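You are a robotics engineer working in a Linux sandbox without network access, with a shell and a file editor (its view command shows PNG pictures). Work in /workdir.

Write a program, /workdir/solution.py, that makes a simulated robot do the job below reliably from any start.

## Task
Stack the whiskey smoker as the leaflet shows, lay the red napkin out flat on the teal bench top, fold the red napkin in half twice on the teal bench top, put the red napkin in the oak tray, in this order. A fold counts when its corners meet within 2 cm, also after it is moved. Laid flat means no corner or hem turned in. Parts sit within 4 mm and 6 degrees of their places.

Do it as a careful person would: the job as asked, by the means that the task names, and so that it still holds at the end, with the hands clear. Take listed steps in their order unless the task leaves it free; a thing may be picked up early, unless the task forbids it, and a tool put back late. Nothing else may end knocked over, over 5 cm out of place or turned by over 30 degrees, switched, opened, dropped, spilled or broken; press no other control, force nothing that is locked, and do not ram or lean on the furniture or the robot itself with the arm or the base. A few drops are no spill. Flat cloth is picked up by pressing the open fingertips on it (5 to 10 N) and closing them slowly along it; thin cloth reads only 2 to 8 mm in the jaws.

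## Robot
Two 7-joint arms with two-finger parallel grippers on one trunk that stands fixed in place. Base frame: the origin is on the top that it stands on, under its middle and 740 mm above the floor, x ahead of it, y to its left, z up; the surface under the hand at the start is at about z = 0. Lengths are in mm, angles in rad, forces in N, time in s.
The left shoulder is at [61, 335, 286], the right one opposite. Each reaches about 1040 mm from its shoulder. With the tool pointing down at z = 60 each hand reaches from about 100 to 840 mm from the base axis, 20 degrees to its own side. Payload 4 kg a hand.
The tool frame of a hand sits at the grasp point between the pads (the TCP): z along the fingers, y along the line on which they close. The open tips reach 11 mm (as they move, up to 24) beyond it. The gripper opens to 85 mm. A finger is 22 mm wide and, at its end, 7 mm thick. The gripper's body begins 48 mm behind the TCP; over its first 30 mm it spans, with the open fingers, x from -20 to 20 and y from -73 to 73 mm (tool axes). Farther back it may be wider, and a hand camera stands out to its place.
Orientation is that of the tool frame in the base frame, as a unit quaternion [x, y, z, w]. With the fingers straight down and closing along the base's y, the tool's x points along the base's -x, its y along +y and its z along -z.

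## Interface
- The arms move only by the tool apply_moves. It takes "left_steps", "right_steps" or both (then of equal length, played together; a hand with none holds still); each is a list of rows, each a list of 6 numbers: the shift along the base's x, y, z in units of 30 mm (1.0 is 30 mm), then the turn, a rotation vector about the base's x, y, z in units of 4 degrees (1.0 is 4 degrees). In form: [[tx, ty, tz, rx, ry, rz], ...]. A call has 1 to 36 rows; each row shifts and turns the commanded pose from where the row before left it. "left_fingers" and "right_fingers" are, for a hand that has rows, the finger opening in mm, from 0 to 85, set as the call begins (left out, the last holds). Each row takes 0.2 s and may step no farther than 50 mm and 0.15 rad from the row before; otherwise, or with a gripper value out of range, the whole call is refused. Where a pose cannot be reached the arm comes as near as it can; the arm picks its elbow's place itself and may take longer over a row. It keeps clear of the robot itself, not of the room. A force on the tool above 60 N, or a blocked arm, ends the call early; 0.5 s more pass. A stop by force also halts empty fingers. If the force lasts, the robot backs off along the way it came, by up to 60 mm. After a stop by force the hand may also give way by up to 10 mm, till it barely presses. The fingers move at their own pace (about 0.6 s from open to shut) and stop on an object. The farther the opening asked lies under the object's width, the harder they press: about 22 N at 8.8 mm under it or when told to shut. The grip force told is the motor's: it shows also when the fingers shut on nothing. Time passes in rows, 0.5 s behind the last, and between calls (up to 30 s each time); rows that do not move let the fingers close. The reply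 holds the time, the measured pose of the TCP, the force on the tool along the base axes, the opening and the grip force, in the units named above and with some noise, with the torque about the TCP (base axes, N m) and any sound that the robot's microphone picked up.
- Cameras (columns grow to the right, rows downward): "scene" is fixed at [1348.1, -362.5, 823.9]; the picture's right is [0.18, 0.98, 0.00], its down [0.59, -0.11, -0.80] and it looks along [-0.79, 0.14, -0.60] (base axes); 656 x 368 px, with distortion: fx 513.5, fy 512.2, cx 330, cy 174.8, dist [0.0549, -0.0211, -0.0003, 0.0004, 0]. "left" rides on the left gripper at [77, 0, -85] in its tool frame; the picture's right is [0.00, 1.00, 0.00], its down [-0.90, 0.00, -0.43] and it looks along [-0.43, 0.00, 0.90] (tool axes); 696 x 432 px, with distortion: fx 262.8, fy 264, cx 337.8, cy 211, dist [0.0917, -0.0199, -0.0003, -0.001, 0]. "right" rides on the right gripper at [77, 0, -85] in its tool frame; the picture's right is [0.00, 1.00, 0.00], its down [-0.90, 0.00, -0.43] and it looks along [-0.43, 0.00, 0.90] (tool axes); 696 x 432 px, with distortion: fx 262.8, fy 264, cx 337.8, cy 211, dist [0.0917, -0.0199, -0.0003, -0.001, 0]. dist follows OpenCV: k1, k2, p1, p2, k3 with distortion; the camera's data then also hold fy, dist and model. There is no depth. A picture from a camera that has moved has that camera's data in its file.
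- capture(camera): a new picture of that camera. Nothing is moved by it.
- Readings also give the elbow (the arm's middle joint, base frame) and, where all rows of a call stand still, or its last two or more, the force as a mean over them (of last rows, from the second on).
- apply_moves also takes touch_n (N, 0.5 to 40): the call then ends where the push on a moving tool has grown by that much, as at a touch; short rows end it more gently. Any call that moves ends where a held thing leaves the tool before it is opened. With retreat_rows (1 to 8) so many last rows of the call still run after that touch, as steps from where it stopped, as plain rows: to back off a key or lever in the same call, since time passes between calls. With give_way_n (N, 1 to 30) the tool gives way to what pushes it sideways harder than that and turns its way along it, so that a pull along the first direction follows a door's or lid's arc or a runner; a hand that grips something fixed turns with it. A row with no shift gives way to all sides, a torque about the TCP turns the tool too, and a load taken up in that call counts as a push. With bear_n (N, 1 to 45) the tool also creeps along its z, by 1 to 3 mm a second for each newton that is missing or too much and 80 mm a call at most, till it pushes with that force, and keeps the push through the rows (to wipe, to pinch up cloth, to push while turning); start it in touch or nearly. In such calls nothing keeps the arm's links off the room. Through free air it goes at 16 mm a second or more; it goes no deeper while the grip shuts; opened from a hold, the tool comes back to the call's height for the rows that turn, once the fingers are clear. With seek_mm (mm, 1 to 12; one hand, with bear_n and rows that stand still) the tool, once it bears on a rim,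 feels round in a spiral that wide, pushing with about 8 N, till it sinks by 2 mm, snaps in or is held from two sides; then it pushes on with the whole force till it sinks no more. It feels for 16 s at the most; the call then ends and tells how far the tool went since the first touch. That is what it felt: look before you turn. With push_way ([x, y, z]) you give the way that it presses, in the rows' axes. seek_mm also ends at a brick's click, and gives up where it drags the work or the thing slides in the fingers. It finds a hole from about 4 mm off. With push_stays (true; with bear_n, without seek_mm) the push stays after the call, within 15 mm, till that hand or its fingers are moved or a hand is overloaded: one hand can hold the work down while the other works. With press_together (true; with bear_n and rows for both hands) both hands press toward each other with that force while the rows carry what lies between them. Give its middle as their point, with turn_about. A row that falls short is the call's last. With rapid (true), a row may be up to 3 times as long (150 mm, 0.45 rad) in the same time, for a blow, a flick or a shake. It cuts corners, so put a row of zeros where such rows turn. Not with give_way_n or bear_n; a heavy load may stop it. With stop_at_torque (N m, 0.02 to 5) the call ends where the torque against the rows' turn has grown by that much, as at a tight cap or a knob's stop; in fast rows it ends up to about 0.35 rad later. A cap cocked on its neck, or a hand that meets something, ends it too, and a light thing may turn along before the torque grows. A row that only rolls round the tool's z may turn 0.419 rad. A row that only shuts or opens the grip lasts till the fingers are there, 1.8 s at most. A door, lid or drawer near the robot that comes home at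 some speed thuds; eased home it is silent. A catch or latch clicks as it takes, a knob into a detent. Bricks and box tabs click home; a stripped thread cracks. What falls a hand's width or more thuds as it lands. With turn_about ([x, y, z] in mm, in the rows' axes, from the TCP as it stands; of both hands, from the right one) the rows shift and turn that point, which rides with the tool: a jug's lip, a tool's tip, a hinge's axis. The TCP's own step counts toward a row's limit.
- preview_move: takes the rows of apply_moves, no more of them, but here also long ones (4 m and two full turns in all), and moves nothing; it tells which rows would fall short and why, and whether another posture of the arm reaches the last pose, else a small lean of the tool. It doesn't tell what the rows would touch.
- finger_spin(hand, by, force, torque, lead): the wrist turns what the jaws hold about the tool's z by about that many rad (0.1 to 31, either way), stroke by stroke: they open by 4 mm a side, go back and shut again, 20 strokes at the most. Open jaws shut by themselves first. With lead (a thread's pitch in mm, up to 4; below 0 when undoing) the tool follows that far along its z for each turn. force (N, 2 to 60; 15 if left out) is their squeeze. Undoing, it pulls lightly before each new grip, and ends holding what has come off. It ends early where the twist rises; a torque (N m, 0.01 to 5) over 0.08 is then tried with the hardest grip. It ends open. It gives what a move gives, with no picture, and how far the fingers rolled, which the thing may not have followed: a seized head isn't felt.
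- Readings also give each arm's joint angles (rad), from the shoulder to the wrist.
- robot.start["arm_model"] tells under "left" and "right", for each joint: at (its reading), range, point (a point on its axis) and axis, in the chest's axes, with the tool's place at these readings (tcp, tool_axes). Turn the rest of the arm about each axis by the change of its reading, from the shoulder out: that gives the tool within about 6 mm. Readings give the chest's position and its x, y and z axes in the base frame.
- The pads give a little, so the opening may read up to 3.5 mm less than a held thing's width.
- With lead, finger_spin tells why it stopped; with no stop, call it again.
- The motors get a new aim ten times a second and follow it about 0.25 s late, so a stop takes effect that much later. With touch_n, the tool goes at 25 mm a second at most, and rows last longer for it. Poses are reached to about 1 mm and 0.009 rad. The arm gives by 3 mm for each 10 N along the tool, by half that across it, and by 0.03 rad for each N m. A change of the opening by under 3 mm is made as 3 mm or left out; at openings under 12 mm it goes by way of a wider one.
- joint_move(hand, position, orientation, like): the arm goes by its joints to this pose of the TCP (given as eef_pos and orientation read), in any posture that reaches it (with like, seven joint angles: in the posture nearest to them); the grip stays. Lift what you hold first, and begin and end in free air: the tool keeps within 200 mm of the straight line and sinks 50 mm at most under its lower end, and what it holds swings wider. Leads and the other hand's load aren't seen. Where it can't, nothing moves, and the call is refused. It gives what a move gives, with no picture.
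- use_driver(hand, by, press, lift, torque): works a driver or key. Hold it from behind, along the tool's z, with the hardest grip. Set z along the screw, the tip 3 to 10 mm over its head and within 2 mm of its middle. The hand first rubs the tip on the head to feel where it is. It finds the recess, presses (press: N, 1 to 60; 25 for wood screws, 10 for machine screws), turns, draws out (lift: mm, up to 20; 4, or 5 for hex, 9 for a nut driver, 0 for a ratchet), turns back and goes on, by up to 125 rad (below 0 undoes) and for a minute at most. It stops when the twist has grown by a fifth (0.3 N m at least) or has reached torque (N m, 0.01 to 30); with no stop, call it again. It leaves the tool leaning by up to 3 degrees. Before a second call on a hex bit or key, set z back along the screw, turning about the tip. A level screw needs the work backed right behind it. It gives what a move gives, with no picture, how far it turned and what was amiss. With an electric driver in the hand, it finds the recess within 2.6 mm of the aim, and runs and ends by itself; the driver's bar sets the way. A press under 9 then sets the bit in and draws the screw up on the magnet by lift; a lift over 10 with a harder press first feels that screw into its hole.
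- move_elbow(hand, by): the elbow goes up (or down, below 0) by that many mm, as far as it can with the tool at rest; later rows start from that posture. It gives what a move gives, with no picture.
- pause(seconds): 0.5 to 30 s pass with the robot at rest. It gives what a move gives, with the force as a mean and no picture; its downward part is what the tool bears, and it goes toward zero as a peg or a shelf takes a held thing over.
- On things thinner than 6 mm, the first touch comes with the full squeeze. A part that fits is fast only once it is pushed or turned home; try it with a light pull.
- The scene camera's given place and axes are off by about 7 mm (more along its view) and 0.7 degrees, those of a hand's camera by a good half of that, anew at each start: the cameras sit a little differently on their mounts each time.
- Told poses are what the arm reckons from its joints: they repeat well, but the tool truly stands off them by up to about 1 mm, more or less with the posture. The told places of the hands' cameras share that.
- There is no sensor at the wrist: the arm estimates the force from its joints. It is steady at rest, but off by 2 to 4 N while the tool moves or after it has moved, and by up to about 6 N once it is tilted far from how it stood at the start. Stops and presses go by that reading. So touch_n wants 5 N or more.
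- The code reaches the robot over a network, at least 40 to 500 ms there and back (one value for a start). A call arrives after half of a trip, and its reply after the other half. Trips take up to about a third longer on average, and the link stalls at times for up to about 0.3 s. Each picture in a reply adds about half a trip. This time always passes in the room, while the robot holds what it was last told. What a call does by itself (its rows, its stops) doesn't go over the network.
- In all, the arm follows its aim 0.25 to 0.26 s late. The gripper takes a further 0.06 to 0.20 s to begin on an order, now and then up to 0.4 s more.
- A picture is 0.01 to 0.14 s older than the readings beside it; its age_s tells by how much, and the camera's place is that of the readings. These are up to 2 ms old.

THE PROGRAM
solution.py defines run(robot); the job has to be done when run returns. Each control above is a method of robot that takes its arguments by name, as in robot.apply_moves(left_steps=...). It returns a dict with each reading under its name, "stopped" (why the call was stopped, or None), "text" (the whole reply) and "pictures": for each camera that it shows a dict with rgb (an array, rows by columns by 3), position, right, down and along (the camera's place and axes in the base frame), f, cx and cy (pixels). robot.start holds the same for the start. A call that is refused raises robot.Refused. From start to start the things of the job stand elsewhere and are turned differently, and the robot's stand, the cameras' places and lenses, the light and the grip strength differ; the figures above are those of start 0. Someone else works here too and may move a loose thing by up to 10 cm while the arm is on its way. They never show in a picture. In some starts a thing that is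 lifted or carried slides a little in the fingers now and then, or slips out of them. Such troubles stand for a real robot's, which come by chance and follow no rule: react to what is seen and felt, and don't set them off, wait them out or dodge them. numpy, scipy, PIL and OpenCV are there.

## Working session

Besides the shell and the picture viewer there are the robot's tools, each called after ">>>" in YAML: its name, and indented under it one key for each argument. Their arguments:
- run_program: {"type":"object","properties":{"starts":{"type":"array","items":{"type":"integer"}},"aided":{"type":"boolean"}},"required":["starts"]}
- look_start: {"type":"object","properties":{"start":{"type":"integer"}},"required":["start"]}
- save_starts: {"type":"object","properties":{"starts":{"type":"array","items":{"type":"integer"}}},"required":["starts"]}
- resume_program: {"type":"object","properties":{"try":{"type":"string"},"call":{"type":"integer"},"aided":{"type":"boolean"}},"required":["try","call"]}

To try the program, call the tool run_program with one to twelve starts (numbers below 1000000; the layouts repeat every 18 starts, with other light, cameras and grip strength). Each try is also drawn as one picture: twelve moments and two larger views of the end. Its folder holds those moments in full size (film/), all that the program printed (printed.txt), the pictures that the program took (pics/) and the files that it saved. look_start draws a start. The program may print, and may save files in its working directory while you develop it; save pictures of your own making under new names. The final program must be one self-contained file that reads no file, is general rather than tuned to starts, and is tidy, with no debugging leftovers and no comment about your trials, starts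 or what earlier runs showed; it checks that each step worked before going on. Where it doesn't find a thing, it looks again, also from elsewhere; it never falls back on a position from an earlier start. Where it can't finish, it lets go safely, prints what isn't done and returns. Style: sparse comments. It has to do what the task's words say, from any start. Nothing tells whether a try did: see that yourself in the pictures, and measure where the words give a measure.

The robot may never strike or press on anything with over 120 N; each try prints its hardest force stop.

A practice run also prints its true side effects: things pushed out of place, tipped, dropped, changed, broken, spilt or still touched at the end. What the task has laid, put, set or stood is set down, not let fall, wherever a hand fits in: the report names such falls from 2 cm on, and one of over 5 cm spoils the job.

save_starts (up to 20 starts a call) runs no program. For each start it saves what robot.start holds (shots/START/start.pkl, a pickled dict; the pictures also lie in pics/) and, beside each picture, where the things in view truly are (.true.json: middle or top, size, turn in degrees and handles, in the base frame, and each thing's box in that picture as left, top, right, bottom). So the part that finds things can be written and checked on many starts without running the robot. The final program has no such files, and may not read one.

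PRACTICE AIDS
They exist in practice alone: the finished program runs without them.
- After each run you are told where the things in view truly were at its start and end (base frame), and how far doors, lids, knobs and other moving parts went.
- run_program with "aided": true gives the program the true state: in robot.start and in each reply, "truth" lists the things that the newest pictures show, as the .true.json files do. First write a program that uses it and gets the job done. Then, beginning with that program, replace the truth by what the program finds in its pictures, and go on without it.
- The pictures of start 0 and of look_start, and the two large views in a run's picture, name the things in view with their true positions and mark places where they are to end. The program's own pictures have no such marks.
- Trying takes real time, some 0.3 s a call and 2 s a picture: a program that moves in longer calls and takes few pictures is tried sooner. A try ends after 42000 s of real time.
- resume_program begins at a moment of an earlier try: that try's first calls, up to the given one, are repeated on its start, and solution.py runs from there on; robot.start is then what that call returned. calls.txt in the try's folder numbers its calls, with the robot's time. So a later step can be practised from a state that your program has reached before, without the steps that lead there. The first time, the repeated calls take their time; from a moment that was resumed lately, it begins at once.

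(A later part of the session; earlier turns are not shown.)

```bash
cd /workdir; cat src/e_cloth.py
```

```text
# inward halves the corner; flaw is about 1 for a square, sharp corner between straight hems.
Corner = namedtuple('Corner', 'index place inward flaw')


class Cloth:
    """The napkin's outline as one picture shows it."""

    def __init__(self, view, bench, centre=(0, 0), span=300, z=1.0):
        self.view, self.grid = view, Grid(np.subtract(centre, span), np.add(centre, span), span / 300)
        grid = self.grid
        self.rgb, seen = view.colours(grid.uv, z)
        green = tints(self.rgb, seen)[0]
        seen[[0, -1]] = seen[:, [0, -1]] = False
        core = largest(grid.grow(grid.grow(seen & (green < -0.38), 3), -5))
        tinted = seen & (green < np.where(bench.is_top(grid.uv, 5), -0.22, -0.37))
        self.mask = ndimage.binary_fill_holes(largest(tinted & grid.grow(core, 14)))
        self.area = self.mask.sum() * grid.step ** 2
        self.corners, self.whole = [], False
        if self.area < 600:
            return
        self.middle = grid.uv[self.mask].mean(0)
        points = ndimage.gaussian_filter1d(grid.place(outline(self.mask)[::-1]), 1.5, axis=0, mode='wrap')
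        run = np.r_[0, np.cumsum(norm(np.diff(points, axis=0)))]
        self.points = np.stack([np.interp(np.arange(0, run[-1]), run, c) for c in points.T], -1)
        self.hidden = grid.read(grid.grow(~seen, 4), self.points) > 0
        self.whole = not self.hidden.any()
        before, after = self.points - np.roll(self.points, 16, 0), np.roll(self.points, -16, 0) - self.points
        turn = np.degrees(np.arctan2(cross(before, after), (before * after).sum(1)))
        peaks = (turn > 30) & (turn == ndimage.maximum_filter1d(turn, 31, mode='wrap'))
        self.corners = [self.corner(i) for i in np.nonzero(peaks)[0] if not self.part(self.hidden, i - 15, i + 15).any()]

    @staticmethod
    def part(values, first, last):
        return np.take(values, np.arange(first, last), 0, mode='wrap')

    def corner(self, index):
        tip, hems, flaw = self.points[index], [], 0
        for first, last in ((-55, -8), (8, 55)):
            points = self.part(self.points, index + first, index + last)
            middle = points.mean(0)
            along = np.linalg.svd(points - middle)[2][0]
            hems.append((middle, along * np.sign(along @ (middle - tip))))
            flaw += np.std(cross(points - middle, along)) / 1.5
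        (a, p), (b, q) = hems
        angle = np.degrees(np.arccos(np.clip(p @ q, -1, 1)))
        meet = a + p * cross(b - a, q) / cross(p, q) if 20 < angle < 160 else tip
        flaw += abs(angle - 90) / 10 + max(norm(meet - tip) - 2, 0) / 3
        if flaw < 2.5:
            return Corner(index, meet, unit(p + q), flaw)
        return Corner(index, tip, unit(self.part(self.points, index - 30, index + 31).mean(0) - tip), flaw)

    def bow(self, a, b):
        """How far the outline from corner a to corner b strays from a straight line."""
        points = self.part(self.points, a.index, a.index + (b.index - a.index) % len(self.points))
        return np.abs(cross(points - a.place, unit(b.place - a.place))).max()

    def rectangle(self, long, short, slack):
        """The four corners, if the outline is a clean rectangle of that size."""
        corners = sorted(sorted(self.corners, key=lambda c: c.flaw)[:4], key=lambda c: c.index)
        if not self.whole or len(corners) < 4:
            return None
        hems = list(zip(corners, corners[1:] + corners[:1]))
        lengths = np.sort([norm(a.place - b.place) for a, b in hems])
        if (np.abs(lengths - [short, short, long, long]).max() < 2 * slack and max(c.flaw for c in corners) < slack / 2.5
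                and max(self.bow(a, b) for a, b in hems) < slack):
            return corners
        return None

    def best_hem(self, usable):
        """The two ends of the stretch of outline that is most like a whole hem."""
        best, best_cost = None, 13
        corners = [c for c in self.corners if usable(c)]
        for a, b in permutations(corners, 2):
            length = norm(a.place - b.place)
            cost = (min(a.flaw, 5) + min(b.flaw, 5) + self.bow(a, b) / 6 + abs(SIDE - length) / 25
                    - (a.place + b.place)[1] / 400)
            if 200 < length < SIDE + 20 and min(a.flaw, b.flaw) < 3.5 and cost < best_cost:
                best, best_cost = (a, b), cost
        return best


class Napkin:
    OPENING, BITE = 45, 30
    HEADINGS = {'left': 90, 'right': 165}
    PARKED = {'left': Pose(265, 70, 300, 90), 'right': Pose(-230, -60, 330, 135)}

    def __init__(self, arms, bench):
        self.arms, self.bench = arms, bench

    def holds(self, hand):
        return 0.6 < self.arms.width(hand) < 14

    def overview(self):
        """Looks at the whole napkin from above, with both hands empty."""
        arms, centre = self.arms, np.zeros(2)
        for attempt in range(5):
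            pose = Pose(np.clip(centre[0], -250, 90), np.clip(centre[1], -150, 130) - 60, 430 + 15 * attempt, 180, 10)
            arms.travel(200, dict(left=85, right=85), left=self.PARKED['left'], right=pose)
            cloth = Cloth(arms.look('right'), self.bench, centre)
            if cloth.whole:
                break
            centre = cloth.middle if cloth.area > 600 else 200 * way(90 + 120 * attempt)
        if cloth.area < 5000:
            raise Failed('the napkin was not found')
        return cloth

    def usable(self, corner):
        return self.bench.is_top(corner.place, 8) and self.bench.is_top(corner.place - 16 * corner.inward, 6)

    def grip_at(self, corner, heading):
        return Pose(*(corner.place + corner.inward * (self.BITE - self.OPENING / 2)), tip_reach(self.OPENING) + 3, heading)

    def headings(self, corners, wished):
        """For each hand the heading that shuts along its corner's diagonal and leaves room for both."""
        arms, options = self.arms, []
        for hand, corner in corners.items():
            headings = heading_of(corner.inward) + np.array([90, 270, 65, 115, 245, 295])
            options.append([(self.grip_at(corner, h), 12 * (i > 1))
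                            for i, h in enumerate(headings) if arms.can_head(hand, corner.place, h, 35)])

        def cost(choice):
            poses = dict(zip(corners, (pose for pose, _ in choice)))
            both = {hand: poses.get(hand) or arms.pose(hand) for hand in HANDS}
            room = min(self.bench.room(pose, self.OPENING) for pose in poses.values())
            apart = cdist(*(self.bench.hand_points(pose, self.OPENING) for pose in both.values())).min()
            return (sum(askew for _, askew in choice) + 5 * max(10 - room, 0) + 3 * max(45 - apart, 0)
                    + sum(abs(wrap(pose.heading - wished[hand])) for hand, pose in poses.items()) / 18)

        return {hand: pose.heading for hand, (pose, _) in zip(corners, min(product(*options), key=cost))}

    def pinch(self, hand, corner, heading):
        """From just above a corner, looks at it once more and pinches it."""
        arms = self.arms
        for attempt in range(3):
            cloth = Cloth(arms.look(hand), self.bench, corner.place, 120)
            near = [c for c in cloth.corners if norm(c.place - corner.place) < 35 and c.inward @ corner.inward > 0.5]
            if near:
                found = min(near, key=lambda c: norm(c.place - corner.place) + 3 * min(c.flaw, 5))
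                heading -= np.clip(np.degrees(np.arcsin(cross(corner.inward, found.inward))), -15, 15)
                corner = found
            elif cloth.grid.read(cloth.mask, corner.place + 18 * corner.inward) < 0.5:
                return None
            pose = self.grip_at(corner._replace(place=corner.place + 4 * attempt * corner.inward), heading)
            arms.move(**{hand: [pose._replace(z=pose.z + 25), pose]}, speed=30)
            arms.rest([hand], 2, bear_n=8)
            follow = np.r_[at_height(corner.inward * self.OPENING / 4, 0) @ arms.frame.axes / 30, 0, 0, 0]
            arms.play({hand: [follow, follow]}, {hand: 0}, bear_n=8)
            if self.holds(hand):
                return corner
            arms.move(**{hand: [arms.raised(hand, 50), pose._replace(z=95)]})
            arms.rest([hand], 1, self.OPENING)
        return None

    def take(self, corners, wished):
        """Pinches these corners, one hand after the other."""
        headings = self.headings(corners, wished)
        self.arms.travel(190, {hand: self.OPENING for hand in corners},
                         **{hand: self.grip_at(c, headings[hand])._replace(z=95) for hand, c in corners.items()})
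        return all(self.pinch(hand, corner, headings[hand]) is not None for hand, corner in corners.items())

    def release(self, hands=HANDS):
        arms = self.arms
        arms.rest(hands, 1, 35)
        arms.move(**{hand: arms.raised(hand, 110) for hand in hands}, speed=30)

    def hanging_length(self, hand):
        view, top = self.arms.look_across(), self.arms.pose(hand)
        grid = Grid((-150, -30), (150, top.z), 3.0)
        across = way(heading_of(view.eye[:2] - top[:2]) + 90)
        rgb, seen = view.colours(top[:2] + grid.uv[..., :1] * across, grid.uv[..., 1])
        cloth = largest(grid.grow(grid.grow(seen & (tints(rgb, seen)[0] < -0.38), -3), 6))
        return np.clip(top.z - grid.uv[cloth][:, 1].min(initial=top.z), 260, 500)

    def take_by_tail(self, cloth, attempt):
        """Hangs the napkin from one hand. Its lowest point is a corner: lays that out for the other hand."""
        arms = self.arms
        toward = way(70 + 137 * attempt)
        corners = [c for c in cloth.corners if self.usable(c) and norm(c.place - arms.shoulder('left')) < 720]
        if not corners:
            raise Failed('no part of the napkin is within reach')
        arms.travel(200, right=self.PARKED['right'])
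        if not self.take({'left': max(corners, key=lambda c: (c.place - cloth.middle) @ toward)}, self.HEADINGS):
            return None
        up = arms.pose('left')._replace(u=cloth.middle[0], v=cloth.middle[1], z=300)
        if not arms.move(left=[up, Pose(-60, 20, 530, 180)]):
            return None
        arms.rest(['left'], 3)
        length = self.hanging_length('left')
        low = max(60, length - 290)
        end = Pose(-105 + length - low, 20, low, 180)
        if not arms.move(left=[Pose(-150, 20, min(length + 30, 530), 180), end], speed=30):
            return None
        arms.move(right=Pose(-150, 0, 260, 135, 5))
        tail = Cloth(arms.look('right'), self.bench, (-100, 20), 200)
        corners = [c for c in tail.corners if self.usable(c)]
        if not corners:
            return None
        corner = max(corners, key=lambda c: norm(c.place - end[:2]))
        if length > 455:
            # Held by two opposite corners it would double up, so the second grip goes on a hem.
            index = max((corner.index - 80, corner.index + 80), key=lambda i: -tail.part(tail.points, i, i + 1)[0, 0])
            a, place, b = tail.part(tail.points, index - 15, index + 16)[::15]
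            corner = Corner(index, place, way(heading_of(b - a) - 90), 9)
        return min(length - 90, SIDE) if self.take({'right': corner}, self.HEADINGS) else None

    def take_by_hem(self, a, b):
        """Takes both ends of a hem, with the hands turned so that the corners will not be twisted."""
        right, left = sorted((a, b), key=lambda c: c.place @ (1, 0.6))
        turn = 90 - heading_of(left.place - right.place)
        flips = 90 * (cross(left.place - right.place, left.inward + right.inward) < 0)
        wished = {'left': 45 - turn + flips, 'right': 135 - turn - flips}
        return norm(a.place - b.place) - 45 if self.take({'left': left, 'right': right}, wished) else None

    def carry(self, stations, speed=40):
        """Both hands abreast through stations of (half their distance, v, z, turn toward the diagonals)."""
        return self.arms.move(speed=speed, **{hand: [Pose(-MIRROR[hand] * half, v, z, 90 + MIRROR[hand] * turn)
                                                     for half, v, z, turn in stations] for hand in HANDS})

    def spread(self, span):
        """Pulls the held napkin taut and draws it up over the bench's front edge."""
        arms, front = self.arms, self.bench.front
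        if not (arms.move(**{hand: arms.raised(hand, 100) for hand in HANDS}) and self.carry([(span / 2, 60, 390, 0)])):
            return False
        arms.glide({hand: [Pose(-MIRROR[hand] * (span / 2 + 80), 60, 390, 90)] for hand in HANDS}, 5, touch_n=6)
        half = min((arms.pose('left').u - arms.pose('right').u) / 2 - 4, HALF)
        return all(map(self.holds, HANDS)) and self.carry([
            (half, front + 50, 390, 0), (half, front + 50, 150, 0), (half, front - 20, 70, 0),
            (half, -half + 20, 55, 45), (half, -half, 36, 45)])

    def lay_down(self):
        """Lowers whatever the hands still hold onto the bench."""
        arms = self.arms
        held = [hand for hand in HANDS if self.holds(hand)]
        if held:
            paths = {}
            for hand in held:
                pose = arms.pose(hand)
                u = -MIRROR[hand] * (120 if len(held) == 2 else 60)
                if pose.z > 60:
                    paths[hand] = [pose._replace(z=max(pose.z, 150)), Pose(u, 20, max(pose.z, 150), 90), Pose(u, -100, 50, 90)]
            if paths:
                arms.move(**{hand: paths.get(hand, arms.pose(hand) if hand in held else self.PARKED[hand]) for hand in HANDS})
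            self.release(held)

    def lay_flat(self):
        best, idle = 0, 0
        for attempt in range(12):
            cloth = self.overview()
            if cloth.rectangle(SIDE, SIDE, 6):
                return cloth
            idle = 0 if cloth.area > min(1.05 * best, 0.85 * SIDE ** 2) else idle + 1
            best = max(best, cloth.area)
            hem = cloth.best_hem(self.usable) if idle < 2 else None
            if hem is None:
                best = 0
            span = self.take_by_hem(*hem) if hem else self.take_by_tail(cloth, attempt)
            if span:
                self.spread(span)
            self.lay_down()
        raise Failed('the napkin could not be laid flat')

    def turn_over(self, ends, pitches, floor=0):
        """Carries what both hands hold up and over to these poses, leaning apart on the way."""
        paths = {}
        for hand, end in ends.items():
            start, end = np.array(self.arms.pose(hand)), np.array(self.arms.unwound(hand, end))
            peak = 0.42 * norm(end[:2] - start[:2])
            paths[hand] = [Pose(*(start + (end - start) * share + [0, 0, peak * rise, 0, pitches[hand] * min(2 * rise, 1)]))
                           for share, rise in ((0.03, 0.12), (0.2, 0.5), (0.42, 0.93), (0.58, 0.93), (0.8, 0.5), (0.97, 0.12), (1, 0))]
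        return self.arms.move(speed=25, **paths)

    def fold(self, moving, fixed, headings, turns, pitches):
        if self.take(moving, headings):
            self.turn_over({hand: Pose(*(c.place + c.inward * self.BITE), 34, self.arms.pose(hand).heading + turns[hand])
                            for hand, c in fixed.items()}, pitches)
        self.release()
```

```bash
cd /workdir; cat src/d_stack.py
```

```text
def is_red(green, yellow):
    return (green < -0.3) & (yellow < 0.06 - 0.15 * green - 0.05)


def find_front_edge(views, frame):
    """The bench's long edge beyond the work, as a frame whose v = 0 lies on it."""
    grid = Grid((-1000, -200), (700, 1100), 3.0)
    teal, other = np.zeros((2,) + grid.shape, bool)
    for view in views:
        rgb, seen = view.colours(grid.uv, 0)
        mask = is_teal(*tints(rgb, seen))
        teal |= seen & mask
        other |= seen & ~mask
    top = largest(grid.grow(grid.grow(teal, -9), 9))
    points = outline(top)
    corners = grid.place(cv2.approxPolyDP(cv2.convexHull(points), 4, True)[:, 0])
    points = grid.place(points[grid.grow(other & ~teal, 6)[points[:, 1], points[:, 0]]])
    middle, best = grid.uv[top].mean(0), np.zeros((0, 2))
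    for a, b in zip(corners, np.roll(corners, 1, 0)):
        normal = unit(np.array([b[1] - a[1], a[0] - b[0]]))
        on_edge = points[np.abs((points - a) @ normal) < 12]
        if ((a - middle) @ normal) * (middle @ normal) > 0 and len(on_edge) > len(best):
            best = on_edge
    if len(best) < 100:
        return None
    line = cv2.fitLine(np.float32(best), cv2.DIST_HUBER, 0, 0.01, 0.01).ravel()
    normal = np.array([line[1], -line[0]]) * np.sign((line[2:] - middle) @ [line[1], -line[0]])
    return Frame(frame.to_base(at_height(line[2:] + 1.5 * normal, 0))[:2], frame.yaw + heading_of(normal))


def find_tray(view, grid):
    """Corners of the tray's rim."""
    rgb, seen = view.colours(grid.uv, TRAY_RIM)
    green, yellow = tints(rgb, seen)
    wood = seen & ~is_teal(green, yellow) & ~is_red(green, yellow) & (yellow > 0.0)
    labels, count = ndimage.label(ndimage.binary_fill_holes(grid.grow(grid.grow(wood, -4), 4)))
    for i in 1 + np.nonzero(np.bincount(labels.ravel())[1:] * grid.step ** 2 > 0.6 * TRAY_SIDE ** 2)[0]:
        box = cv2.minAreaRect(np.float32(grid.uv[grid.grow(grid.grow(labels == i, -30), 30)]))
        if np.all(np.abs(np.array(box[1]) - TRAY_SIDE) < 20):
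            return np.float64(cv2.boxPoints((box[0], (TRAY_SIDE, TRAY_SIDE), box[2])))
    return None


def hand_shape(opening):
    """Points on the outside of the gripper and its camera, in tool axes."""
    tip, half = tip_reach(opening), opening / 2
    points = [(x * a, y * b, z) for a in (-1, 0, 1) for b in (-1, 1) for x, y, z in (
        (11, half + 8, tip), (12, half + 15, tip - 36), (20, max(half + 31, 55), -30), (20, max(half + 31, 62), -70))]
    points += [(*d * 47, z) for d in way(np.arange(0, 360, 30)) for z in (-78, -140, -220)]
    points += [(x, y, z) for x in (60, 82, 105) for y in (-30, 0, 30) for z in (-66, -110)]
    return np.array(points, float)


class Bench:
    """What stands where."""

    def __init__(self, arms):
        self.arms = arms
        self.places, self.stacked = {}, [COASTER]
        self.front = self.tray = self.back = None

    def hand_points(self, pose, opening):
        frame = self.arms.frame
        return pose[:3] + frame.rotation(pose.heading, pose.pitch).apply(hand_shape(opening)) @ frame.axes.T

    def room(self, pose, opening, skip=()):
        """The least gap between a hand at this pose and the parts and the leaflet."""
        points = self.hand_points(pose, opening)
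        gap = np.min(points[:, 1] - np.interp(points[:, 0], *self.back) + 0.45 * points[:, 2])
        for part in PARTS:
            if part not in skip:
                stacked = part in self.stacked
                beside = norm(points[:, :2] - self.places[COASTER if stacked else part]) - part.radius
                gap = min(gap, np.maximum(beside, points[:, 2] - part.height - part.seat * stacked).min())
        return gap

    def is_top(self, uv, margin=0):
        """Whether these places are on the bench top, clear of the tray and the front edge."""
        by_tray = np.all((uv > self.tray.min(0) - margin) & (uv < self.tray.max(0) + margin), -1)
        return ~by_tray & (uv[..., 1] < self.front - margin)

    def find_back(self, view):
        """For each u, how far forward the leaflet and other tall things stand."""
        grid = Grid((-600, -500), (170, -60), 2.0)
        rgb, seen = view.colours(grid.uv, 0)
        green, yellow = tints(rgb, seen)
        taken = seen & ~is_teal(green, yellow) & ~grid.grow(largest(seen & is_red(green, yellow)), 14)
        for part, place in self.places.items():
            for z in (0, part.height / 2, part.height):
                taken &= norm(grid.uv - view.hit(view.project(at_height(place, z)), 0)) > part.radius + 10
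        taken = grid.grow(largest(grid.grow(taken, -8)), 12) & taken
        reach = np.where(taken, grid.uv[..., 1], -500).max(0)
        self.back = grid.uv[0, :, 0], ndimage.maximum_filter1d(reach, 11)

    def survey(self):
        arms = self.arms
        arms.glide({hand: [arms.raised(hand, 380)] for hand in HANDS}, fingers=dict(left=85, right=85))
        arms.take_posture('left', Pose(80, 300, 400, 45))
        arms.take_posture('right', Pose(-290, 590, 400, 45))
        grid = Grid((-750, 150), (250, 950), 2.0)
        views, best = [], {}
        for pose in (Pose(-290, 590, 400, 45), Pose(-300, 520, 380, 45, 12), Pose(-400, 600, 380, 45, 5),
                     Pose(-200, 620, 360, 45), Pose(-300, 450, 380, 45, 12)):
            arms.move(right=pose)
            views.append(arms.look('right'))
            for part in PARTS:
                place, score = spot_part(views[-1], part, grid)
                share = fit_part(views[-1], part, place, reach=10, scales=(0.96, 1, 1.04))[1]
                if score > 0.55 and share > 0.3 and score > best.get(part, 0):
                    self.places[part], best[part] = place, score
            if len(self.places) == len(PARTS) and len(views) > 1:
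                break
        else:
            raise Failed('not found: ' + ', '.join(part.name for part in PARTS if part not in self.places))
        self.calibrate(views[0])
        views[1].remount(arms.mount['right'])
        self.settle_frame(views[0])
        views[1].frame = arms.frame
        self.find_back(views[1])

    def calibrate(self, overview):
        arms = self.arms
        views = [overview]
        for attempt in range(3):
            at = self.places[COASTER]
            for heading, z in ((70, 230), (70, 130), (170, 130), (260, 130)):
                arms.move(right=Pose(*at, z + 15 * attempt, arms.outward('right', at) + heading))
                views.append(arms.look('right'))
            mount, places, error = fit_mount(views, self.places)
            if error < 0.45:
                break
            arms.travel(300, right=Pose(*at, 380, arms.outward('right', at) + 180))
            views = [arms.look('right')]
            for part in PARTS:
                self.places[part] = spot_part(views[0], part, Grid(self.places[part] - 200, self.places[part] + 200, 2.0))[0]
        else:
            raise Failed('the right camera could not be calibrated')
        arms.mount['right'], self.places = mount, places
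        overview.remount(mount)
        at = places[COASTER]
        toward = unit(arms.shoulder('left') - at)
        aside = at - 200 * toward + 170 * unit(arms.shoulder('right') - at)
        arms.travel(340, right=Pose(*aside, 340, arms.outward('right', aside) + 180))
        short = max(norm(arms.shoulder('left') - at) - 770, 0)
        for attempt in range(3):
            views = []
            for gap, z, turn, pitch in ((150, 220, -70, 0), (110, 280, 0, 20), (90, 130, 0, 15), (150, 200, 60, 0)):
                spot = at + toward * (gap + short + 15 * attempt)
                arms.move(left=Pose(*spot, z, heading_of(toward) + turn, pitch))
                views.append(arms.look('left'))
            mount, _, error = fit_mount(views, places, known=True)
            if error < 1.0:
                break
            for part in PARTS:
                place, score = spot_part(views[1], part, Grid(places[part] - 170, places[part] + 170, 2.0))
                if score > 0.55 and norm(place - places[part]) > 25:
                    places[part] = place
        else:
            raise Failed('the left camera could not be calibrated')
        arms.mount['left'] = mount

    def settle_frame(self, overview):
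        """Finds the front edge and the tray, and puts the origin where the napkin will lie flat."""
        arms, old = self.arms, self.arms.frame
        for shift in ((0, 0), (-60, 60), (60, 30)):
            arms.travel(330, left=Pose(110 + shift[0], 270 + shift[1], 400, 45, 5))
            view = arms.look('left')
            frame = find_front_edge([overview, view], old)
            if frame is not None:
                view.frame = frame
                tray = find_tray(view, Grid((-700, -600), (900, -8), 2.0))
                view.frame = old
                if tray is not None:
                    break
        else:
            raise Failed('the bench or the tray was not found')
        origin = np.array([tray[:, 0].min() - 28 - HALF, -HALF - 22])
        arms.frame = Frame(frame.to_base(at_height(origin, 0))[:2], frame.yaw)
        self.tray, self.front = tray - origin, -origin[1]
        self.places = {part: arms.frame.from_base(old.to_base(at_height(place, 0)))[:2]
                       for part, place in self.places.items()}


class Stacker:
    hand = 'right'

    def __init__(self, arms, bench):
        self.arms, self.bench = arms, bench

    def stance(self, part, uv, foot, prefer=None):
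        """The pose that grips a part there with the most room around the hand."""
        arms = self.arms
        outward = arms.outward(self.hand, uv)
        pitch = np.degrees(np.arcsin(np.clip((norm(uv - arms.shoulder(self.hand)) - 630) / 310, 0, 0.4)))
        if prefer is not None:
            pitch = prefer.pitch
        z = foot + part.grip_tips + tip_reach(part.grip_width) * np.cos(np.radians(pitch)) + 0.19 * pitch
        skip = [part] + (self.bench.stacked if foot else [])
        poses = [Pose(*uv, z, outward + 180 + turn, pitch) for turn in range(-120, 121, 15)]
        return max(poses, key=lambda pose: min(self.bench.room(pose, self.opening(part), skip), 18)
                   - abs(pose.heading - outward - 180) / (30 if pitch < 3 else 8))

    @staticmethod
    def opening(part):
        return min(part.grip_width + 22, 85)

    def search(self, part):
        """Looks for a loose part from higher up, and from several sides if need be."""
        arms, last = self.arms, self.bench.places[part]
        for turn, z in ((180, 300), (90, 380), (270, 380)):
            spot = last + unit(arms.shoulder(self.hand) - last) * max(0, norm(last - arms.shoulder(self.hand)) - 560)
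            arms.travel(200, right=Pose(*spot, z, arms.outward(self.hand, spot) + turn, 8), fingers={self.hand: 85})
            view = arms.look(self.hand)
            grid = Grid(last - z, last + z, 2.0)
            place, score = spot_part(view, part, grid)
            place, share = fit_part(view, part, place, reach=10)
            if score > 0.55 and share > 0.45:
                self.bench.places[part] = place
                return
        raise Failed(f'the {part.name} was not found')

    def measure_top(self, prefer):
        """Where the stack's uppermost part has its axis."""
        arms, bench = self.arms, self.bench
        top = bench.stacked[-1]
        for attempt in range(3):
            at = bench.places[COASTER]
            heading = arms.outward(self.hand, at) + 180 + (0, 50, -50)[attempt]
            arms.travel(top.seat + top.height + 70, right=Pose(*at, top.seat + top.height + 75, heading, prefer))
            view = arms.look(self.hand)
            base, share = fit_part(view, COASTER._replace(edges=COASTER.edges[:1]), at, reach=8)
            if share > 0.35:
                centre, share = fit_part(view, top, base, top.seat, reach=5)
                bench.places[COASTER] = base
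                if share > 0.45:
                    return centre
            else:
                self.search(COASTER)
        return None

    def pick(self, part):
        arms, bench = self.arms, self.bench
        clear = max(p.height + p.seat * (p in bench.stacked) for p in PARTS) + 50
        for _ in range(5):
            pose = self.stance(part, bench.places[part], 0)
            arms.travel(clear, right=pose._replace(z=part.height + 65), fingers={self.hand: self.opening(part)})
            place, share = fit_part(arms.look(self.hand), part, bench.places[part])
            if share < 0.5:
                self.search(part)
                continue
            bench.places[part] = place
            pose = pose._replace(u=place[0], v=place[1])
            arms.move(right=pose._replace(z=part.height + 32))
            if arms.glide({self.hand: [pose]}, 10, touch_n=9) and arms.pose(self.hand).z > pose.z + 3:
                continue
            arms.move(right=pose, within=1.3)
            arms.rest([self.hand], 3, max(part.grip_width - 12, 0))
            if abs(arms.width(self.hand) - part.grip_width) < 4:
                held = arms.pose(self.hand)
                along = way(held.heading)
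                return held, along * ((place - held[:2]) @ along)
            arms.rest([self.hand], 2, self.opening(part))
        raise Failed(f'the {part.name} could not be picked up')

    def set_down(self, part, pose, entry):
        """Lowers the held part to pose; where it lands on a rim up to entry higher, feels for the seat."""
        arms = self.arms
        arms.move(right=pose._replace(z=pose.z + entry + 6), within=1.0)
        for _ in range(3):
            stopped = arms.glide({self.hand: [pose._replace(z=pose.z - 4)]}, 4, touch_n=7)
            if not stopped or arms.pose(self.hand).z < pose.z + 2.5:
                break
            if entry and arms.pose(self.hand).z < pose.z + entry + 4:
                arms.rest([self.hand], 2, bear_n=8, seek_mm=5, push_way=[0, 0, -1])
                break

    def make_room(self):
        """Slides the coaster, by the glass in it, out of the napkin's way."""
        arms, bench = self.arms, self.bench
        at, pose = bench.places[COASTER], arms.pose(self.hand)
        loose = [p for p in PARTS if p not in bench.stacked and p is not GLASS]
        best, best_cost = at, np.inf
        for aim in Grid((-HALF - 190, -80), (-HALF - 110, bench.front - 72), 8.0).uv.reshape(-1, 2):
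            line = np.linspace(at, aim, 20)[4:]
            gap = min(norm(line - bench.places[p]).min() - p.radius - COASTER.radius for p in loose)
            stay = min(norm(aim - bench.places[p]) - p.radius - COASTER.radius for p in loose)
            cost = 0.2 * norm(aim - at) + max(aim[0] + HALF + 160, 0) + 20 * max(10 - gap, 0) + max(45 - stay, 0)
            if cost < best_cost:
                best, best_cost = aim, cost
        if at[0] > -HALF - 135:
            shift = best - at
            arms.glide({self.hand: [pose._replace(u=pose.u + shift[0], v=pose.v + shift[1], z=pose.z + 0.5)]}, 10)
            back = unit(shift) * 1.5
            pose = arms.pose(self.hand)
            arms.move(right=pose._replace(u=pose.u - back[0], v=pose.v - back[1]))
            bench.places[COASTER] = np.array(arms.pose(self.hand)[:2])

    def add(self, part):
        arms, bench = self.arms, self.bench
        under = bench.stacked[-1]
        entry = under.seat + under.height - part.seat
        for _ in range(4):
            pitch = self.stance(part, bench.places[part], 0).pitch
            aim = self.measure_top(pitch)
            if aim is None:
                raise Failed(f'the {under.name} is not in its place')
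            held, offset = self.pick(part)
            pose = self.stance(part, aim, part.seat, held)
            offset = way(pose.heading) * (offset @ way(held.heading))
            pose = pose._replace(u=aim[0] - offset[0], v=aim[1] - offset[1], z=held.z + part.seat)
            height = held.z + max(part.seat + entry + 14, 50)
            if arms.travel(height, right=pose._replace(z=height)) and arms.width(self.hand) > part.grip_width - 4:
                self.set_down(part, pose, entry)
                if part is GLASS and arms.pose(self.hand).z < pose.z + 2.5:
                    self.make_room()
                arms.rest([self.hand], 2, self.opening(part))
                bench.stacked.append(part)
                centre = self.measure_top(0)
                if centre is not None and norm(centre - bench.places[COASTER]) < 3.2:
                    return
                bench.stacked.pop()
            self.search(part)
        raise Failed(f'the {part.name} could not be seated')

    def run(self):
        for part in PARTS[1:]:
            self.add(part)
```

```bash
cd /workdir; cat dev/x6.py dev/xlib.py dev/hooks.py dev/build.sh dev/show.py dev/raw.py dev/off.py dev/m.py; ls runs | tail -20; ls runs/027*
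```

```text
def xpinch(arms, hand, tip, inward, near, opening, bite, force=8):
    h = near + wrap(2 * (heading_of(inward) + 90 - near)) / 2
    pose = Pose(*(tip + inward * (bite - opening / 2)), tip_reach(opening) + 5, h)
    arms.travel(110, {hand: opening}, **{hand: pose})
    arms.rest([hand], 3, bear_n=force)
    arms.play({hand: [row(arms, inward * opening / 2)]}, {hand: 13}, bear_n=force)
    arms.rest([hand], 2, 0, bear_n=force)
    truth_corners(arms, hand); nap()

def xfold(n, k, d, heads, G, s0, mid, pitch):
    arms = n.arms; d = np.array(d, float)
    for hand in HANDS: xpinch(arms, hand, k[hand].place, k[hand].inward, heads[hand], *G)
    P = {h: arms.pose(h) for h in HANDS}
    e = np.array([d[1], -d[0]]); half = norm(np.subtract(P['left'][:2], P['right'][:2])) / 2 + 1
    s1 = (np.add(P['left'][:2], P['right'][:2]) / 2) @ d; t1 = (np.add(P['left'][:2], P['right'][:2]) / 2) @ e
    def st(s, z, t=mid): return {h: Pose(*(d * s + e * (t - MIRROR[h] * half)), z + 24.5, heads[h], pitch[h]) for h in HANDS}
    def go(L, speed=40): return arms.move(speed=speed, **{h: [x[h] for x in L] for h in HANDS})
    go([st(s1 - 20, 45, t1), st(s1 - 50, 90, t1)])
    for h in HANDS: arms.look(h)
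    nap()
    go([st(s1 - 130, 220, t1), st(s1 - 130, 345), st(s0 + 60, 335)])
    arms.rest(HANDS, 2); arms.look_across()
    go([st(s0 + 35, 315), st(s0 - 140, 190), st(s0 - 185, 150)], 30)
    for h in HANDS: arms.look(h)
    C, _ = truth_corners(arms); nap()
    cl = {h: Cloth(arms.look(h), n.bench, d * s0 + e * (mid - MIRROR[h] * (half + G[1] * .7)), 90) for h in HANDS}
    T = {h: max(cl[h].corners, key=lambda c: c.place @ (d - MIRROR[h] * e)).place for h in HANDS}
    e2 = unit(T['left'] - T['right']); d2 = np.array([-e2[1], e2[0]])
    inward = {h: unit(MIRROR[h] * e2 - d2) for h in HANDS}; mid2 = (T['left'] + T['right']) / 2 - d2 * G[1] * .707
    log('targets', T['left'], T['right'])
    a = 25
    def leg(z): return {h: Pose(*(mid2 - MIRROR[h] * half * e2 - d2 * (np.sqrt(z * z + 2 * a * z) - a * np.arccosh(1 + z / a))), z + 24.5, heads[h], pitch[h] * min(z / 60, 1)) for h in HANDS}
    go([leg(z) for z in (135, 100, 65, 35, 18, 10)], 25)
    for h in HANDS: arms.look(h)
    nap()
    arms.rest(HANDS, 1, 30)
    arms.move(**{h: arms.raised(h, 95) for h in HANDS}, speed=30)
    for h in HANDS: arms.look(h)

def run(robot):
    arms, bench = restore(robot); n = Napkin(arms, bench)
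    k = four(n.overview())
    xfold(n, dict(left=k[1, 1], right=k[-1, 1]), (0, 1), dict(left=135, right=45), (45, 30), 120, 0, dict(left=0, right=0))
    k = four(n.overview())
    xfold(n, dict(left=k[-1, 1], right=k[-1, -1]), (-1, 0), dict(left=225, right=135), (40, 52), 70, 20, dict(left=-10, right=12))
    n.overview()


def four(cloth):
    box = cv2.boxPoints(cv2.minAreaRect(np.float32(cloth.points))).astype(float); mid = box.mean(0); out = {}
    for i, p in enumerate(box):
        inward = unit(unit(box[i - 1] - p) + unit(box[(i + 1) % 4] - p))
        c = min(cloth.corners, key=lambda c: norm(c.place - p))
        out[tuple(np.sign(p - mid).astype(int))] = c if c.flaw < 2.5 and norm(c.place - p) < 25 else Corner(0, c.place if norm(c.place - p) < 25 else p, inward, 5)
    return out

def row(arms, d):
    return np.r_[at_height(d, 0) @ arms.frame.axes / 30, 0, 0, 0]

def xpinch(arms, hand, tip, inward, near, opening, bite, steps=2, force=8):
    h = near + wrap(2 * (heading_of(inward) + 90 - near)) / 2
    pose = Pose(*(tip + inward * (bite - opening / 2)), tip_reach(opening) + 5, h)
    arms.travel(110, {hand: opening}, **{hand: pose})
    arms.rest([hand], 2, bear_n=force)
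    ws = [0] if steps == 1 else list(np.linspace(opening, 13, steps)[1:]) + [0]
    for a, b in zip([opening] + ws, ws):
        arms.play({hand: [row(arms, inward * (a - b) / 2)]}, {hand: b}, bear_n=force)
    truth_corners(arms, hand); nap()

def xrelease(arms, outward, openings):
    arms.play({h: [row(arms, outward[h] * openings[h] / 2)] for h in outward}, openings)
    for h in outward: arms.look(h)
    arms.move(**{h: arms.raised(h, 95) for h in outward}, speed=30)
    for h in outward: arms.look(h)
    truth_corners(arms); nap()


import pickle, time, traceback, sys, os
_log = open('log.txt', 'w', buffering=1)
def log(*a):
    print(*[np.round(x, 1).tolist() if isinstance(x, (np.ndarray, tuple)) else round(float(x), 2) if isinstance(x, (float, np.floating)) else x for x in a], file=_log)
_A = []
_count = [0]
class Counting:
    def __init__(s, r): s._r = r; s.start = r.start; s.Refused = r.Refused; s.truth = r.start.get('truth', [])
    def __getattr__(s, n):
        f = getattr(s._r, n)
        def g(**k):
            _count[0] += 1
            out = f(**k)
            if out.get('pictures'): s.truth = out.get('truth', [])
            if n != 'capture':
                a = _A[0] if _A else None
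                if a is not None and n != 'preview_move':
                    keep = a.state; a.state = out
                    hs = [h for h in HANDS if h + '_steps' in k or k.get('hand') == h]
                    log(' #%d t%.0f' % (_count[0], out['time']), ' '.join('%s(%.1f %.1f %.1f h%.0f p%.0f) w%.1f g%.0f Fz%.0f' % (h[0], *a.pose(h), out[h + '_width'], out[h + '_gripper_force'], out[h + '_ft_force'][2]) for h in hs), {x: k[x] for x in k if x in ('touch_n', 'bear_n', 'seek_mm')} or '', (out['stopped'] or '')[8:70])
                    if 'seek_mm' in k: log(out['text'][:400])
                    a.state = keep
            return out
        return g
_init = Arms.__init__
def _i(s, r): _init(s, r); _A.append(s)
Arms.__init__ = _i
_look = Arms.look
_n = [0]
def _l(s, hand):
    v = _look(s, hand); _n[0] += 1; v.index = _n[0]
    d = dict(v.picture); d['rgb'] = cv2.imencode('.png', d['rgb'])[1]
    pickle.dump(dict(picture=d, tcp=v.tcp, quat=v.rotation.as_quat(), width=s.width(hand), frame=(s.frame.origin[:2], s.frame.yaw), mount=s.mount[hand], truth=s.robot.truth, hand=hand), open('v%03d.pkl' % _n[0], 'wb'))
    log('  look', hand, 'v%03d' % _n[0], sys._getframe(1).f_code.co_name)
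    return v
Arms.look = _l
_across = Arms.look_across
def _la(s):
    v = _across(s); _n[0] += 1; v.index = _n[0]
    d = dict(v.picture); d['rgb'] = cv2.imencode('.png', d['rgb'])[1]
    pickle.dump(dict(picture=d, frame=(s.frame.origin[:2], s.frame.yaw), truth=s.robot.truth, hand='scene'), open('v%03d.pkl' % _n[0], 'wb'))
    log('  look scene v%03d' % _n[0]); nap()
    return v
Arms.look_across = _la
def nap():
    a = _A[0]
    for t in a.robot.truth:
        if t['name'] == 'red napkin':
            c = a.frame.from_base(t['own_corners'])
            log('  NAP', np.round(c).astype(int).tolist(), 'open', t.get('lies_open'), 'top', t.get('top_z'))
            return c
_ci = Cloth.__init__
def _c(s, view, *a, **k):
    _ci(s, view, *a, **k)
    log('  cloth v%03d area %.2f whole %d' % (getattr(view, 'index', 0), s.area / SIDE ** 2, s.whole), ' '.join('(%.0f %.0f f%.1f)' % (*c.place, c.flaw) for c in s.corners)); nap()
Cloth.__init__ = _c
def trace(cls, *names):
    for name in names:
        def make(f, name):
            def g(s, *a, **k):
                log('>', name, *[x.name if isinstance(x, Part) else x for x in a if not isinstance(x, (View, list, dict, Cloth, Corner))])
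                r = f(s, *a, **k)
                if r is not None: log('<', name, r if isinstance(r, (np.ndarray, bool, str, float, int)) else '')
                return r
            return g
        setattr(cls, name, make(getattr(cls, name), name))
trace(Stacker, 'add', 'pick', 'search', 'measure_top', 'set_down', 'make_room')
trace(Napkin, *[n for n in 'overview pinch release hanging_length take_by_tail take_by_hem spread lay_down lay_flat fold stow'.split() if hasattr(Napkin, n)])
_fm = fit_mount
def fit_mount(*a, **k):
    r = _fm(*a, **k); log('mount', r[0], 'err', r[2]); return r
_run = run
def run(robot):
    try:
        _run(Counting(robot))
    except Exception:
        log(traceback.format_exc()); print(traceback.format_exc()[-150:])
def save_setup(arms, bench):
    pickle.dump(dict(mount=arms.mount, frame=(arms.frame.origin[:2], arms.frame.yaw), places={p.name: v for p, v in bench.places.items()}, front=bench.front, tray=bench.tray, back=bench.back, stacked=len(bench.stacked)), open('setup.pkl', 'wb'))
def restore(robot):
    arms = Arms.__new__(Arms); _A.append(arms); S = SETUP
    arms.robot, arms.state, arms.frame = robot, robot.start, Frame(*S['frame'])
    arms.mount = {h: np.array(m) for h, m in S['mount'].items()}
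    arms.shoulders = {'left': np.array([61, 335, 286.]), 'right': np.array([61, -335, 286.])}
    bench = Bench(arms); bench.places = {p: np.array(S['places'][p.name]) for p in PARTS}
    bench.front, bench.tray, bench.back = S['front'], np.array(S['tray']), np.array(S['back'])
    bench.stacked = list(PARTS[:S.get('stacked', 1)])
    save_setup(arms, bench)
    return arms, bench
def truth_corners(arms, hand='right'):
    v = arms.look(hand)
    for t in arms.robot.truth:
        if t['name'] == 'red napkin': return arms.frame.from_base(t['own_corners']), t
    arms.look_across()
    for t in arms.robot.truth:
        if t['name'] == 'red napkin': return arms.frame.from_base(t['own_corners']), t
#!/bin/bash
# build.sh xN [setup run] : dev build
cd /workdir; cat src/[a-f]_*.py dev/xlib.py dev/$1.py dev/hooks.py > solution.py
if [ -n "$2" ]; then python3 - $2 >> solution.py <<'P'
import sys, pickle, numpy as np
d = pickle.load(open(f'/workdir/runs/{sys.argv[1]}/setup.pkl', 'rb'))
def plain(x):
    if isinstance(x, dict): return {k: plain(v) for k, v in x.items()}
    if isinstance(x, (tuple, list)): return [plain(v) for v in x]
    return np.asarray(x).tolist()
print('SETUP =', plain(d))
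P
fi
python3 -m py_compile solution.py && echo built
"""show.py cols size kind run... : orthos of the cloth looks of runs. kind: o(verview) p(inch) t(ail) a(ll)"""
from off import *
import re
cols, size, kind = int(sys.argv[1]), int(sys.argv[2]), sys.argv[3]
ims, names, b = [], [], fake_bench()
for spec in sys.argv[4:]:
    run, _, rng = spec.partition(':'); lo, hi = map(int, rng.split('-')) if rng else (0, 999)
    for line in open(rdir(run) + '/log.txt'):
        m = re.match(r'\s*look (\w+) v(\d+) (\w+)', line)
        if m and lo <= int(m[2]) <= hi and m[3] not in ('survey', 'calibrate', 'settle_frame', 'pick', 'measure_top', 'search') and (kind == 'a' or m[3][0] in kind):
            v = load(run, int(m[2])); tcp = v.frame.from_base(v.tcp)
            cl = Cloth(v, b, tcp[:2], 100) if tcp[2] < 150 else Cloth(v, b)
            ims.append(draw(cl)); names.append(run.replace('_start', 's') + ' ' + m[2])
montage(ims, cols, size, size, names); print(len(ims))
"""raw.py cols size run n... : crops around the fingertips (or the whole scene picture)"""
from off import *
cols, size, run = int(sys.argv[1]), int(sys.argv[2]), sys.argv[3]; ims = []; names = []
ns = sys.argv[4:] or [str(i + 1) for i in range(len(glob.glob(rdir(run) + '/v*.pkl')))]
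for n in ns:
    v = load(run, int(n.rstrip('w')))
    if v.hand == 'scene': im = bgr(v.rgb)[20:330, 250:560]
    else:
        t = v.frame.from_base(v.tcp)
        if t[2] > 400: im = draw(Cloth(v, fake_bench(), (0, 0), 230))
        elif n[-1] == 'w' or t[2] > 130: im = bgr(v.rgb * 1.1)[:, 130:562]
        else: im = bgr(v.rgb * 1.1)[90:350, 210:470]
    ims.append(im); names.append(n + v.hand[0])
montage(ims, cols, size, size, names); print(len(ims))
import sys, pickle, glob, time
sys.path.insert(0, '/workdir/dev')
for f in sorted(glob.glob('/workdir/src/[a-f]_*.py')): exec(open(f).read())
from m import montage
OLD = Frame((318, -177), 45)
def old_view(path, frame=OLD, mount=np.zeros(6)):
    d = pickle.load(open(path, 'rb')); h = list(d['pictures'])[0]
    return HandView(d['pictures'][h], frame, d[h + '_eef_pos'], Rotation.from_quat(d[h + '_orientation']), d[h + '_width'], mount) if h != 'scene' else View(d['pictures'][h], frame)
def rdir(run): return (glob.glob(f'/workdir/runs/{run}') or glob.glob(f'/workdir/runs/{run}_*'))[0]
def load(run, n):
    d = pickle.load(open(f'{rdir(run)}/v{n:03d}.pkl', 'rb')); p = d['picture']; p['rgb'] = cv2.imdecode(p['rgb'], 1)
    v = HandView(p, Frame(*d['frame']), d['tcp'], Rotation.from_quat(d['quat']), d['width'], d['mount']) if d['hand'] != 'scene' else View(p, Frame(*d['frame'])); v.truth = {t['name']: t for t in d['truth']}; v.hand = d['hand']
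    return v
def bgr(rgb): return np.uint8(np.clip(rgb[..., ::-1] - 6, 0, 255)).copy()
class _A: frame = Frame()
def fake_bench():
    b = Bench(_A); b.tray = np.array([[198, -148], [443, 97]]); b.front = 192; return b
NEW = Frame(OLD.to_base([15, 157, 0])[:2], 45)
def draw(cl, marks=True):
    im = bgr(cl.rgb); g = cl.grid; P = lambda p: tuple(np.int32((np.asarray(p) - g.low) / g.step).tolist())
    if cl.area >= 600 and marks:
        for p in cl.points[::4]: cv2.circle(im, P(p), 0, (255, 255, 255), 1)
        for c in cl.corners:
            cv2.line(im, P(c.place), P(c.place + 20 * c.inward), (0, 255, 0) if c.flaw < 2.5 else (0, 255, 255), 2)
            cv2.putText(im, '%.1f' % c.flaw, P(c.place - 14 * c.inward), 0, 0.7, (0, 0, 0), 2)
    t = getattr(cl.view, 'truth', {}).get('red napkin')
    if t:
        for p in cl.view.frame.from_base(t['own_corners']): cv2.circle(im, P(p[:2]), 5, (255, 0, 0), 2)
    return im
"""montage: m.py cols scale run/name[:crop] ..."""
import sys, pickle, numpy as np, cv2, glob, os
def load(spec):
    run, n = spec.split('/')
    d = (glob.glob(f'/workdir/runs/{run}') or glob.glob(f'/workdir/runs/{run}_*'))[0] if run != 'view' else '/workdir/view'
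    for ext in ('.png', '.jpg'):
        if os.path.exists(f'{d}/{n}{ext}'): return cv2.imread(f'{d}/{n}{ext}')
    if os.path.exists(f'{d}/{n}.pkl'):
        p = pickle.load(open(f'{d}/{n}.pkl', 'rb'))
        if 'picture' in p: return cv2.imdecode(p['picture']['rgb'], 1)[:, :, ::-1].copy()
        return (list(p['pictures'].values())[0] if 'pictures' in p else p)['rgb'][:, :, ::-1].copy()
    return cv2.imread(sorted(glob.glob(f'{d}/pics/{n}*.png') + glob.glob(f'{d}/{n}*.png') + glob.glob(f'{d}/{n}*.jpg'))[0])
def montage(ims, cols, W, H, names=None, out='/workdir/view/a.png'):
    o = np.zeros((H * ((len(ims) + cols - 1) // cols), W * cols, 3), np.uint8)
    for i, im in enumerate(ims):
        s = min(W / im.shape[1], H / im.shape[0]); im = cv2.resize(im, None, fx=s, fy=s, interpolation=cv2.INTER_AREA if s < 1 else cv2.INTER_CUBIC)[:H, :W].copy()
        if names: cv2.putText(im, str(names[i]), (4, 14), 0, 0.5, (0, 255, 255), 1)
        o[i // cols * H:i // cols * H + im.shape[0], i % cols * W:i % cols * W + im.shape[1]] = im
    cv2.imwrite(out, o)
if __name__ == '__main__':
    cols = int(sys.argv[1]); W, H = map(int, sys.argv[2].split('x')); ims = []
    for n in sys.argv[3:]:
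        crop = None
        if ':' in n: n, crop = n.split(':'); crop = list(map(int, crop.split(',')))
        im = load(n); ims.append(im[crop[1]:crop[3], crop[0]:crop[2]] if crop else im)
    montage(ims, cols, W, H, [n.split(':')[0].replace('_start', 's') for n in sys.argv[3:]])
020_start1
020_start10
020_start14
020_start17
020_start4
020_start9
021_start1
021_start10
021_start17
022_start1
022_start10
022_start17
022_start4
023_start1
023_start19
023_start37
024_start37
025_start37
026_start37
027_start37
calls.txt
film
film.png
log.txt
pics
printed.txt
setup.pkl
solution.py
v001.pkl
v002.pkl
v003.pkl
v004.pkl
v005.pkl
v006.pkl
v007.pkl
v008.pkl
v009.pkl
v010.pkl
v011.pkl
```

```bash
cd /workdir; cat runs/027_start37/log.txt | cut -c1-220; cd dev; python3 raw.py 3 400 027_start37 4 5 6 7 8 9 && echo ok
```

```text
> overview
 #1 t160 l(264.6 70.0 299.3 h90 p-0) w84.8 g0 Fz-1 r(0.3 -59.6 429.3 h180 p10) w84.8 g0 Fz-0  
  look right v001 overview
  cloth v001 area 0.95 whole 1 (143 -168 f6.6) (163 -153 f4.6) (165 165 f0.7) (-166 159 f0.7) (-165 -168 f1.9)
  NAP [[-164, -168, 1], [-172, 160, 1], [161, 164, 6], [151, -155, 10]] open 0.99 top 10.0
< overview 
 #3 t163 l(160.3 159.7 27.4 h137 p0) w44.9 g0 Fz-2  
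 #4 t164 l(158.3 158.5 21.9 h137 p0) w46.1 g2 Fz9 {'bear_n': 8} 
 #5 t166 l(142.5 145.1 24.4 h137 p0) w14.5 g2 Fz13 {'bear_n': 8} 
 #6 t172 l(142.5 144.9 25.3 h137 p0) w1.5 g8 Fz8 {'bear_n': 8} 
  look left v002 truth_corners
  NAP [[-161, -166, 1], [-172, 160, 1], [143, 143, 12], [153, -150, 10]] open 0.98 top 12.0
 #8 t177 r(-160.9 153.9 28.8 h43 p0) w44.9 g0 Fz-0  
 #9 t178 r(-161.1 154.4 22.2 h43 p0) w45.2 g1 Fz7 {'bear_n': 8} 
 #10 t179 r(-145.3 140.2 24.2 h43 p-0) w12.1 g0 Fz8 {'bear_n': 8} 
 #11 t181 r(-145.5 140.6 24.7 h43 p0) w1.5 g26 Fz7 {'bear_n': 8} 
  look right v003 truth_corners
  NAP [[-161, -166, 1], [-148, 139, 3], [143, 143, 12], [153, -150, 10]] open 0.97 top 12.0
 #13 t183 l(144.7 92.3 111.2 h135 p-0) w1.5 g8 Fz-2 r(-144.9 90.3 109.0 h45 p0) w1.5 g25 Fz0  
 #14 t183 l(143.6 92.6 114.4 h135 p0) w1.5 g8 Fz-1 r(-147.5 93.0 114.4 h45 p0) w1.5 g26 Fz0  
  look left v004 xfold
  look right v005 xfold
  NAP [[-162, -167, 1], [-149, 91, 92], [144, 91, 101], [154, -149, 10]] open 0.83 top 101.0
 #17 t188 l(144.6 179.4 360.4 h135 p-0) w1.5 g8 Fz-2 r(-144.5 180.0 359.7 h46 p-4) w1.5 g26 Fz-0  
 #18 t190 l(144.6 179.6 360.2 h135 p-0) w1.5 g8 Fz-2 r(-144.5 180.0 359.6 h46 p-4) w1.5 g26 Fz-0  
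  look scene v006
  NAP [[-183, 146, 39], [-148, 182, 338], [145, 178, 347], [129, 146, 30]] open 0.16 top 347.0
 #20 t193 l(146.1 -65.2 174.2 h135 p0) w1.5 g7 Fz2 r(-144.8 -65.1 174.7 h45 p0) w1.5 g26 Fz-1  
  look left v007 xfold
  look right v008 xfold
  look right v009 truth_corners
  NAP [[-189, 120, 1], [-147, -67, 152], [147, -66, 161], [125, 136, 1]] open 0.65 top 161.0
  look left v010 xfold
  cloth v010 area 0.03 whole 0 
  NAP [[-189, 120, 1], [-147, -67, 152], [147, -66, 161], [125, 136, 1]] open 0.65 top 161.0
  look right v011 xfold
  cloth v011 area 0.05 whole 0 (-186 120 f2.9)
  NAP [[-189, 120, 1], [-147, -67, 152], [147, -66, 162], [125, 136, 1]] open 0.65 top 162.0
Traceback (most recent call last):
  File "solution.py", line 1226, in run
    _run(Counting(robot))
    ~~~~^^^^^^^^^^^^^^^^^
  File "solution.py", line 1146, in run
    xfold(n, dict(left=k[1, 1], right=k[-1, 1]), (0, 1), dict(left=135, right=45), (45, 30), 120, 0, dict(left=0, right=0))
    ~~~~~^^^^^^^^^^^^^^^^^^^^^^^^^^^^^^^^^^^^^^^^^^^^^^^^^^^^^^^^^^^^^^^^^^^^^^^^^^^^^^^^^^^^^^^^^^^^^^^^^^^^^^^^^^^^^^^^^^
  File "solution.py", line 1130, in xfold
    T = {h: max(cl[h].corners, key=lambda c: c.place @ (d - MIRROR[h] * e)).place for h in HANDS}
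            ~~~^^^^^^^^^^^^^^^^^^^^^^^^^^^^^^^^^^^^^^^^^^^^^^^^^^^^^^^^^^^^
ValueError: max() iterable argument is empty

6
ok
```

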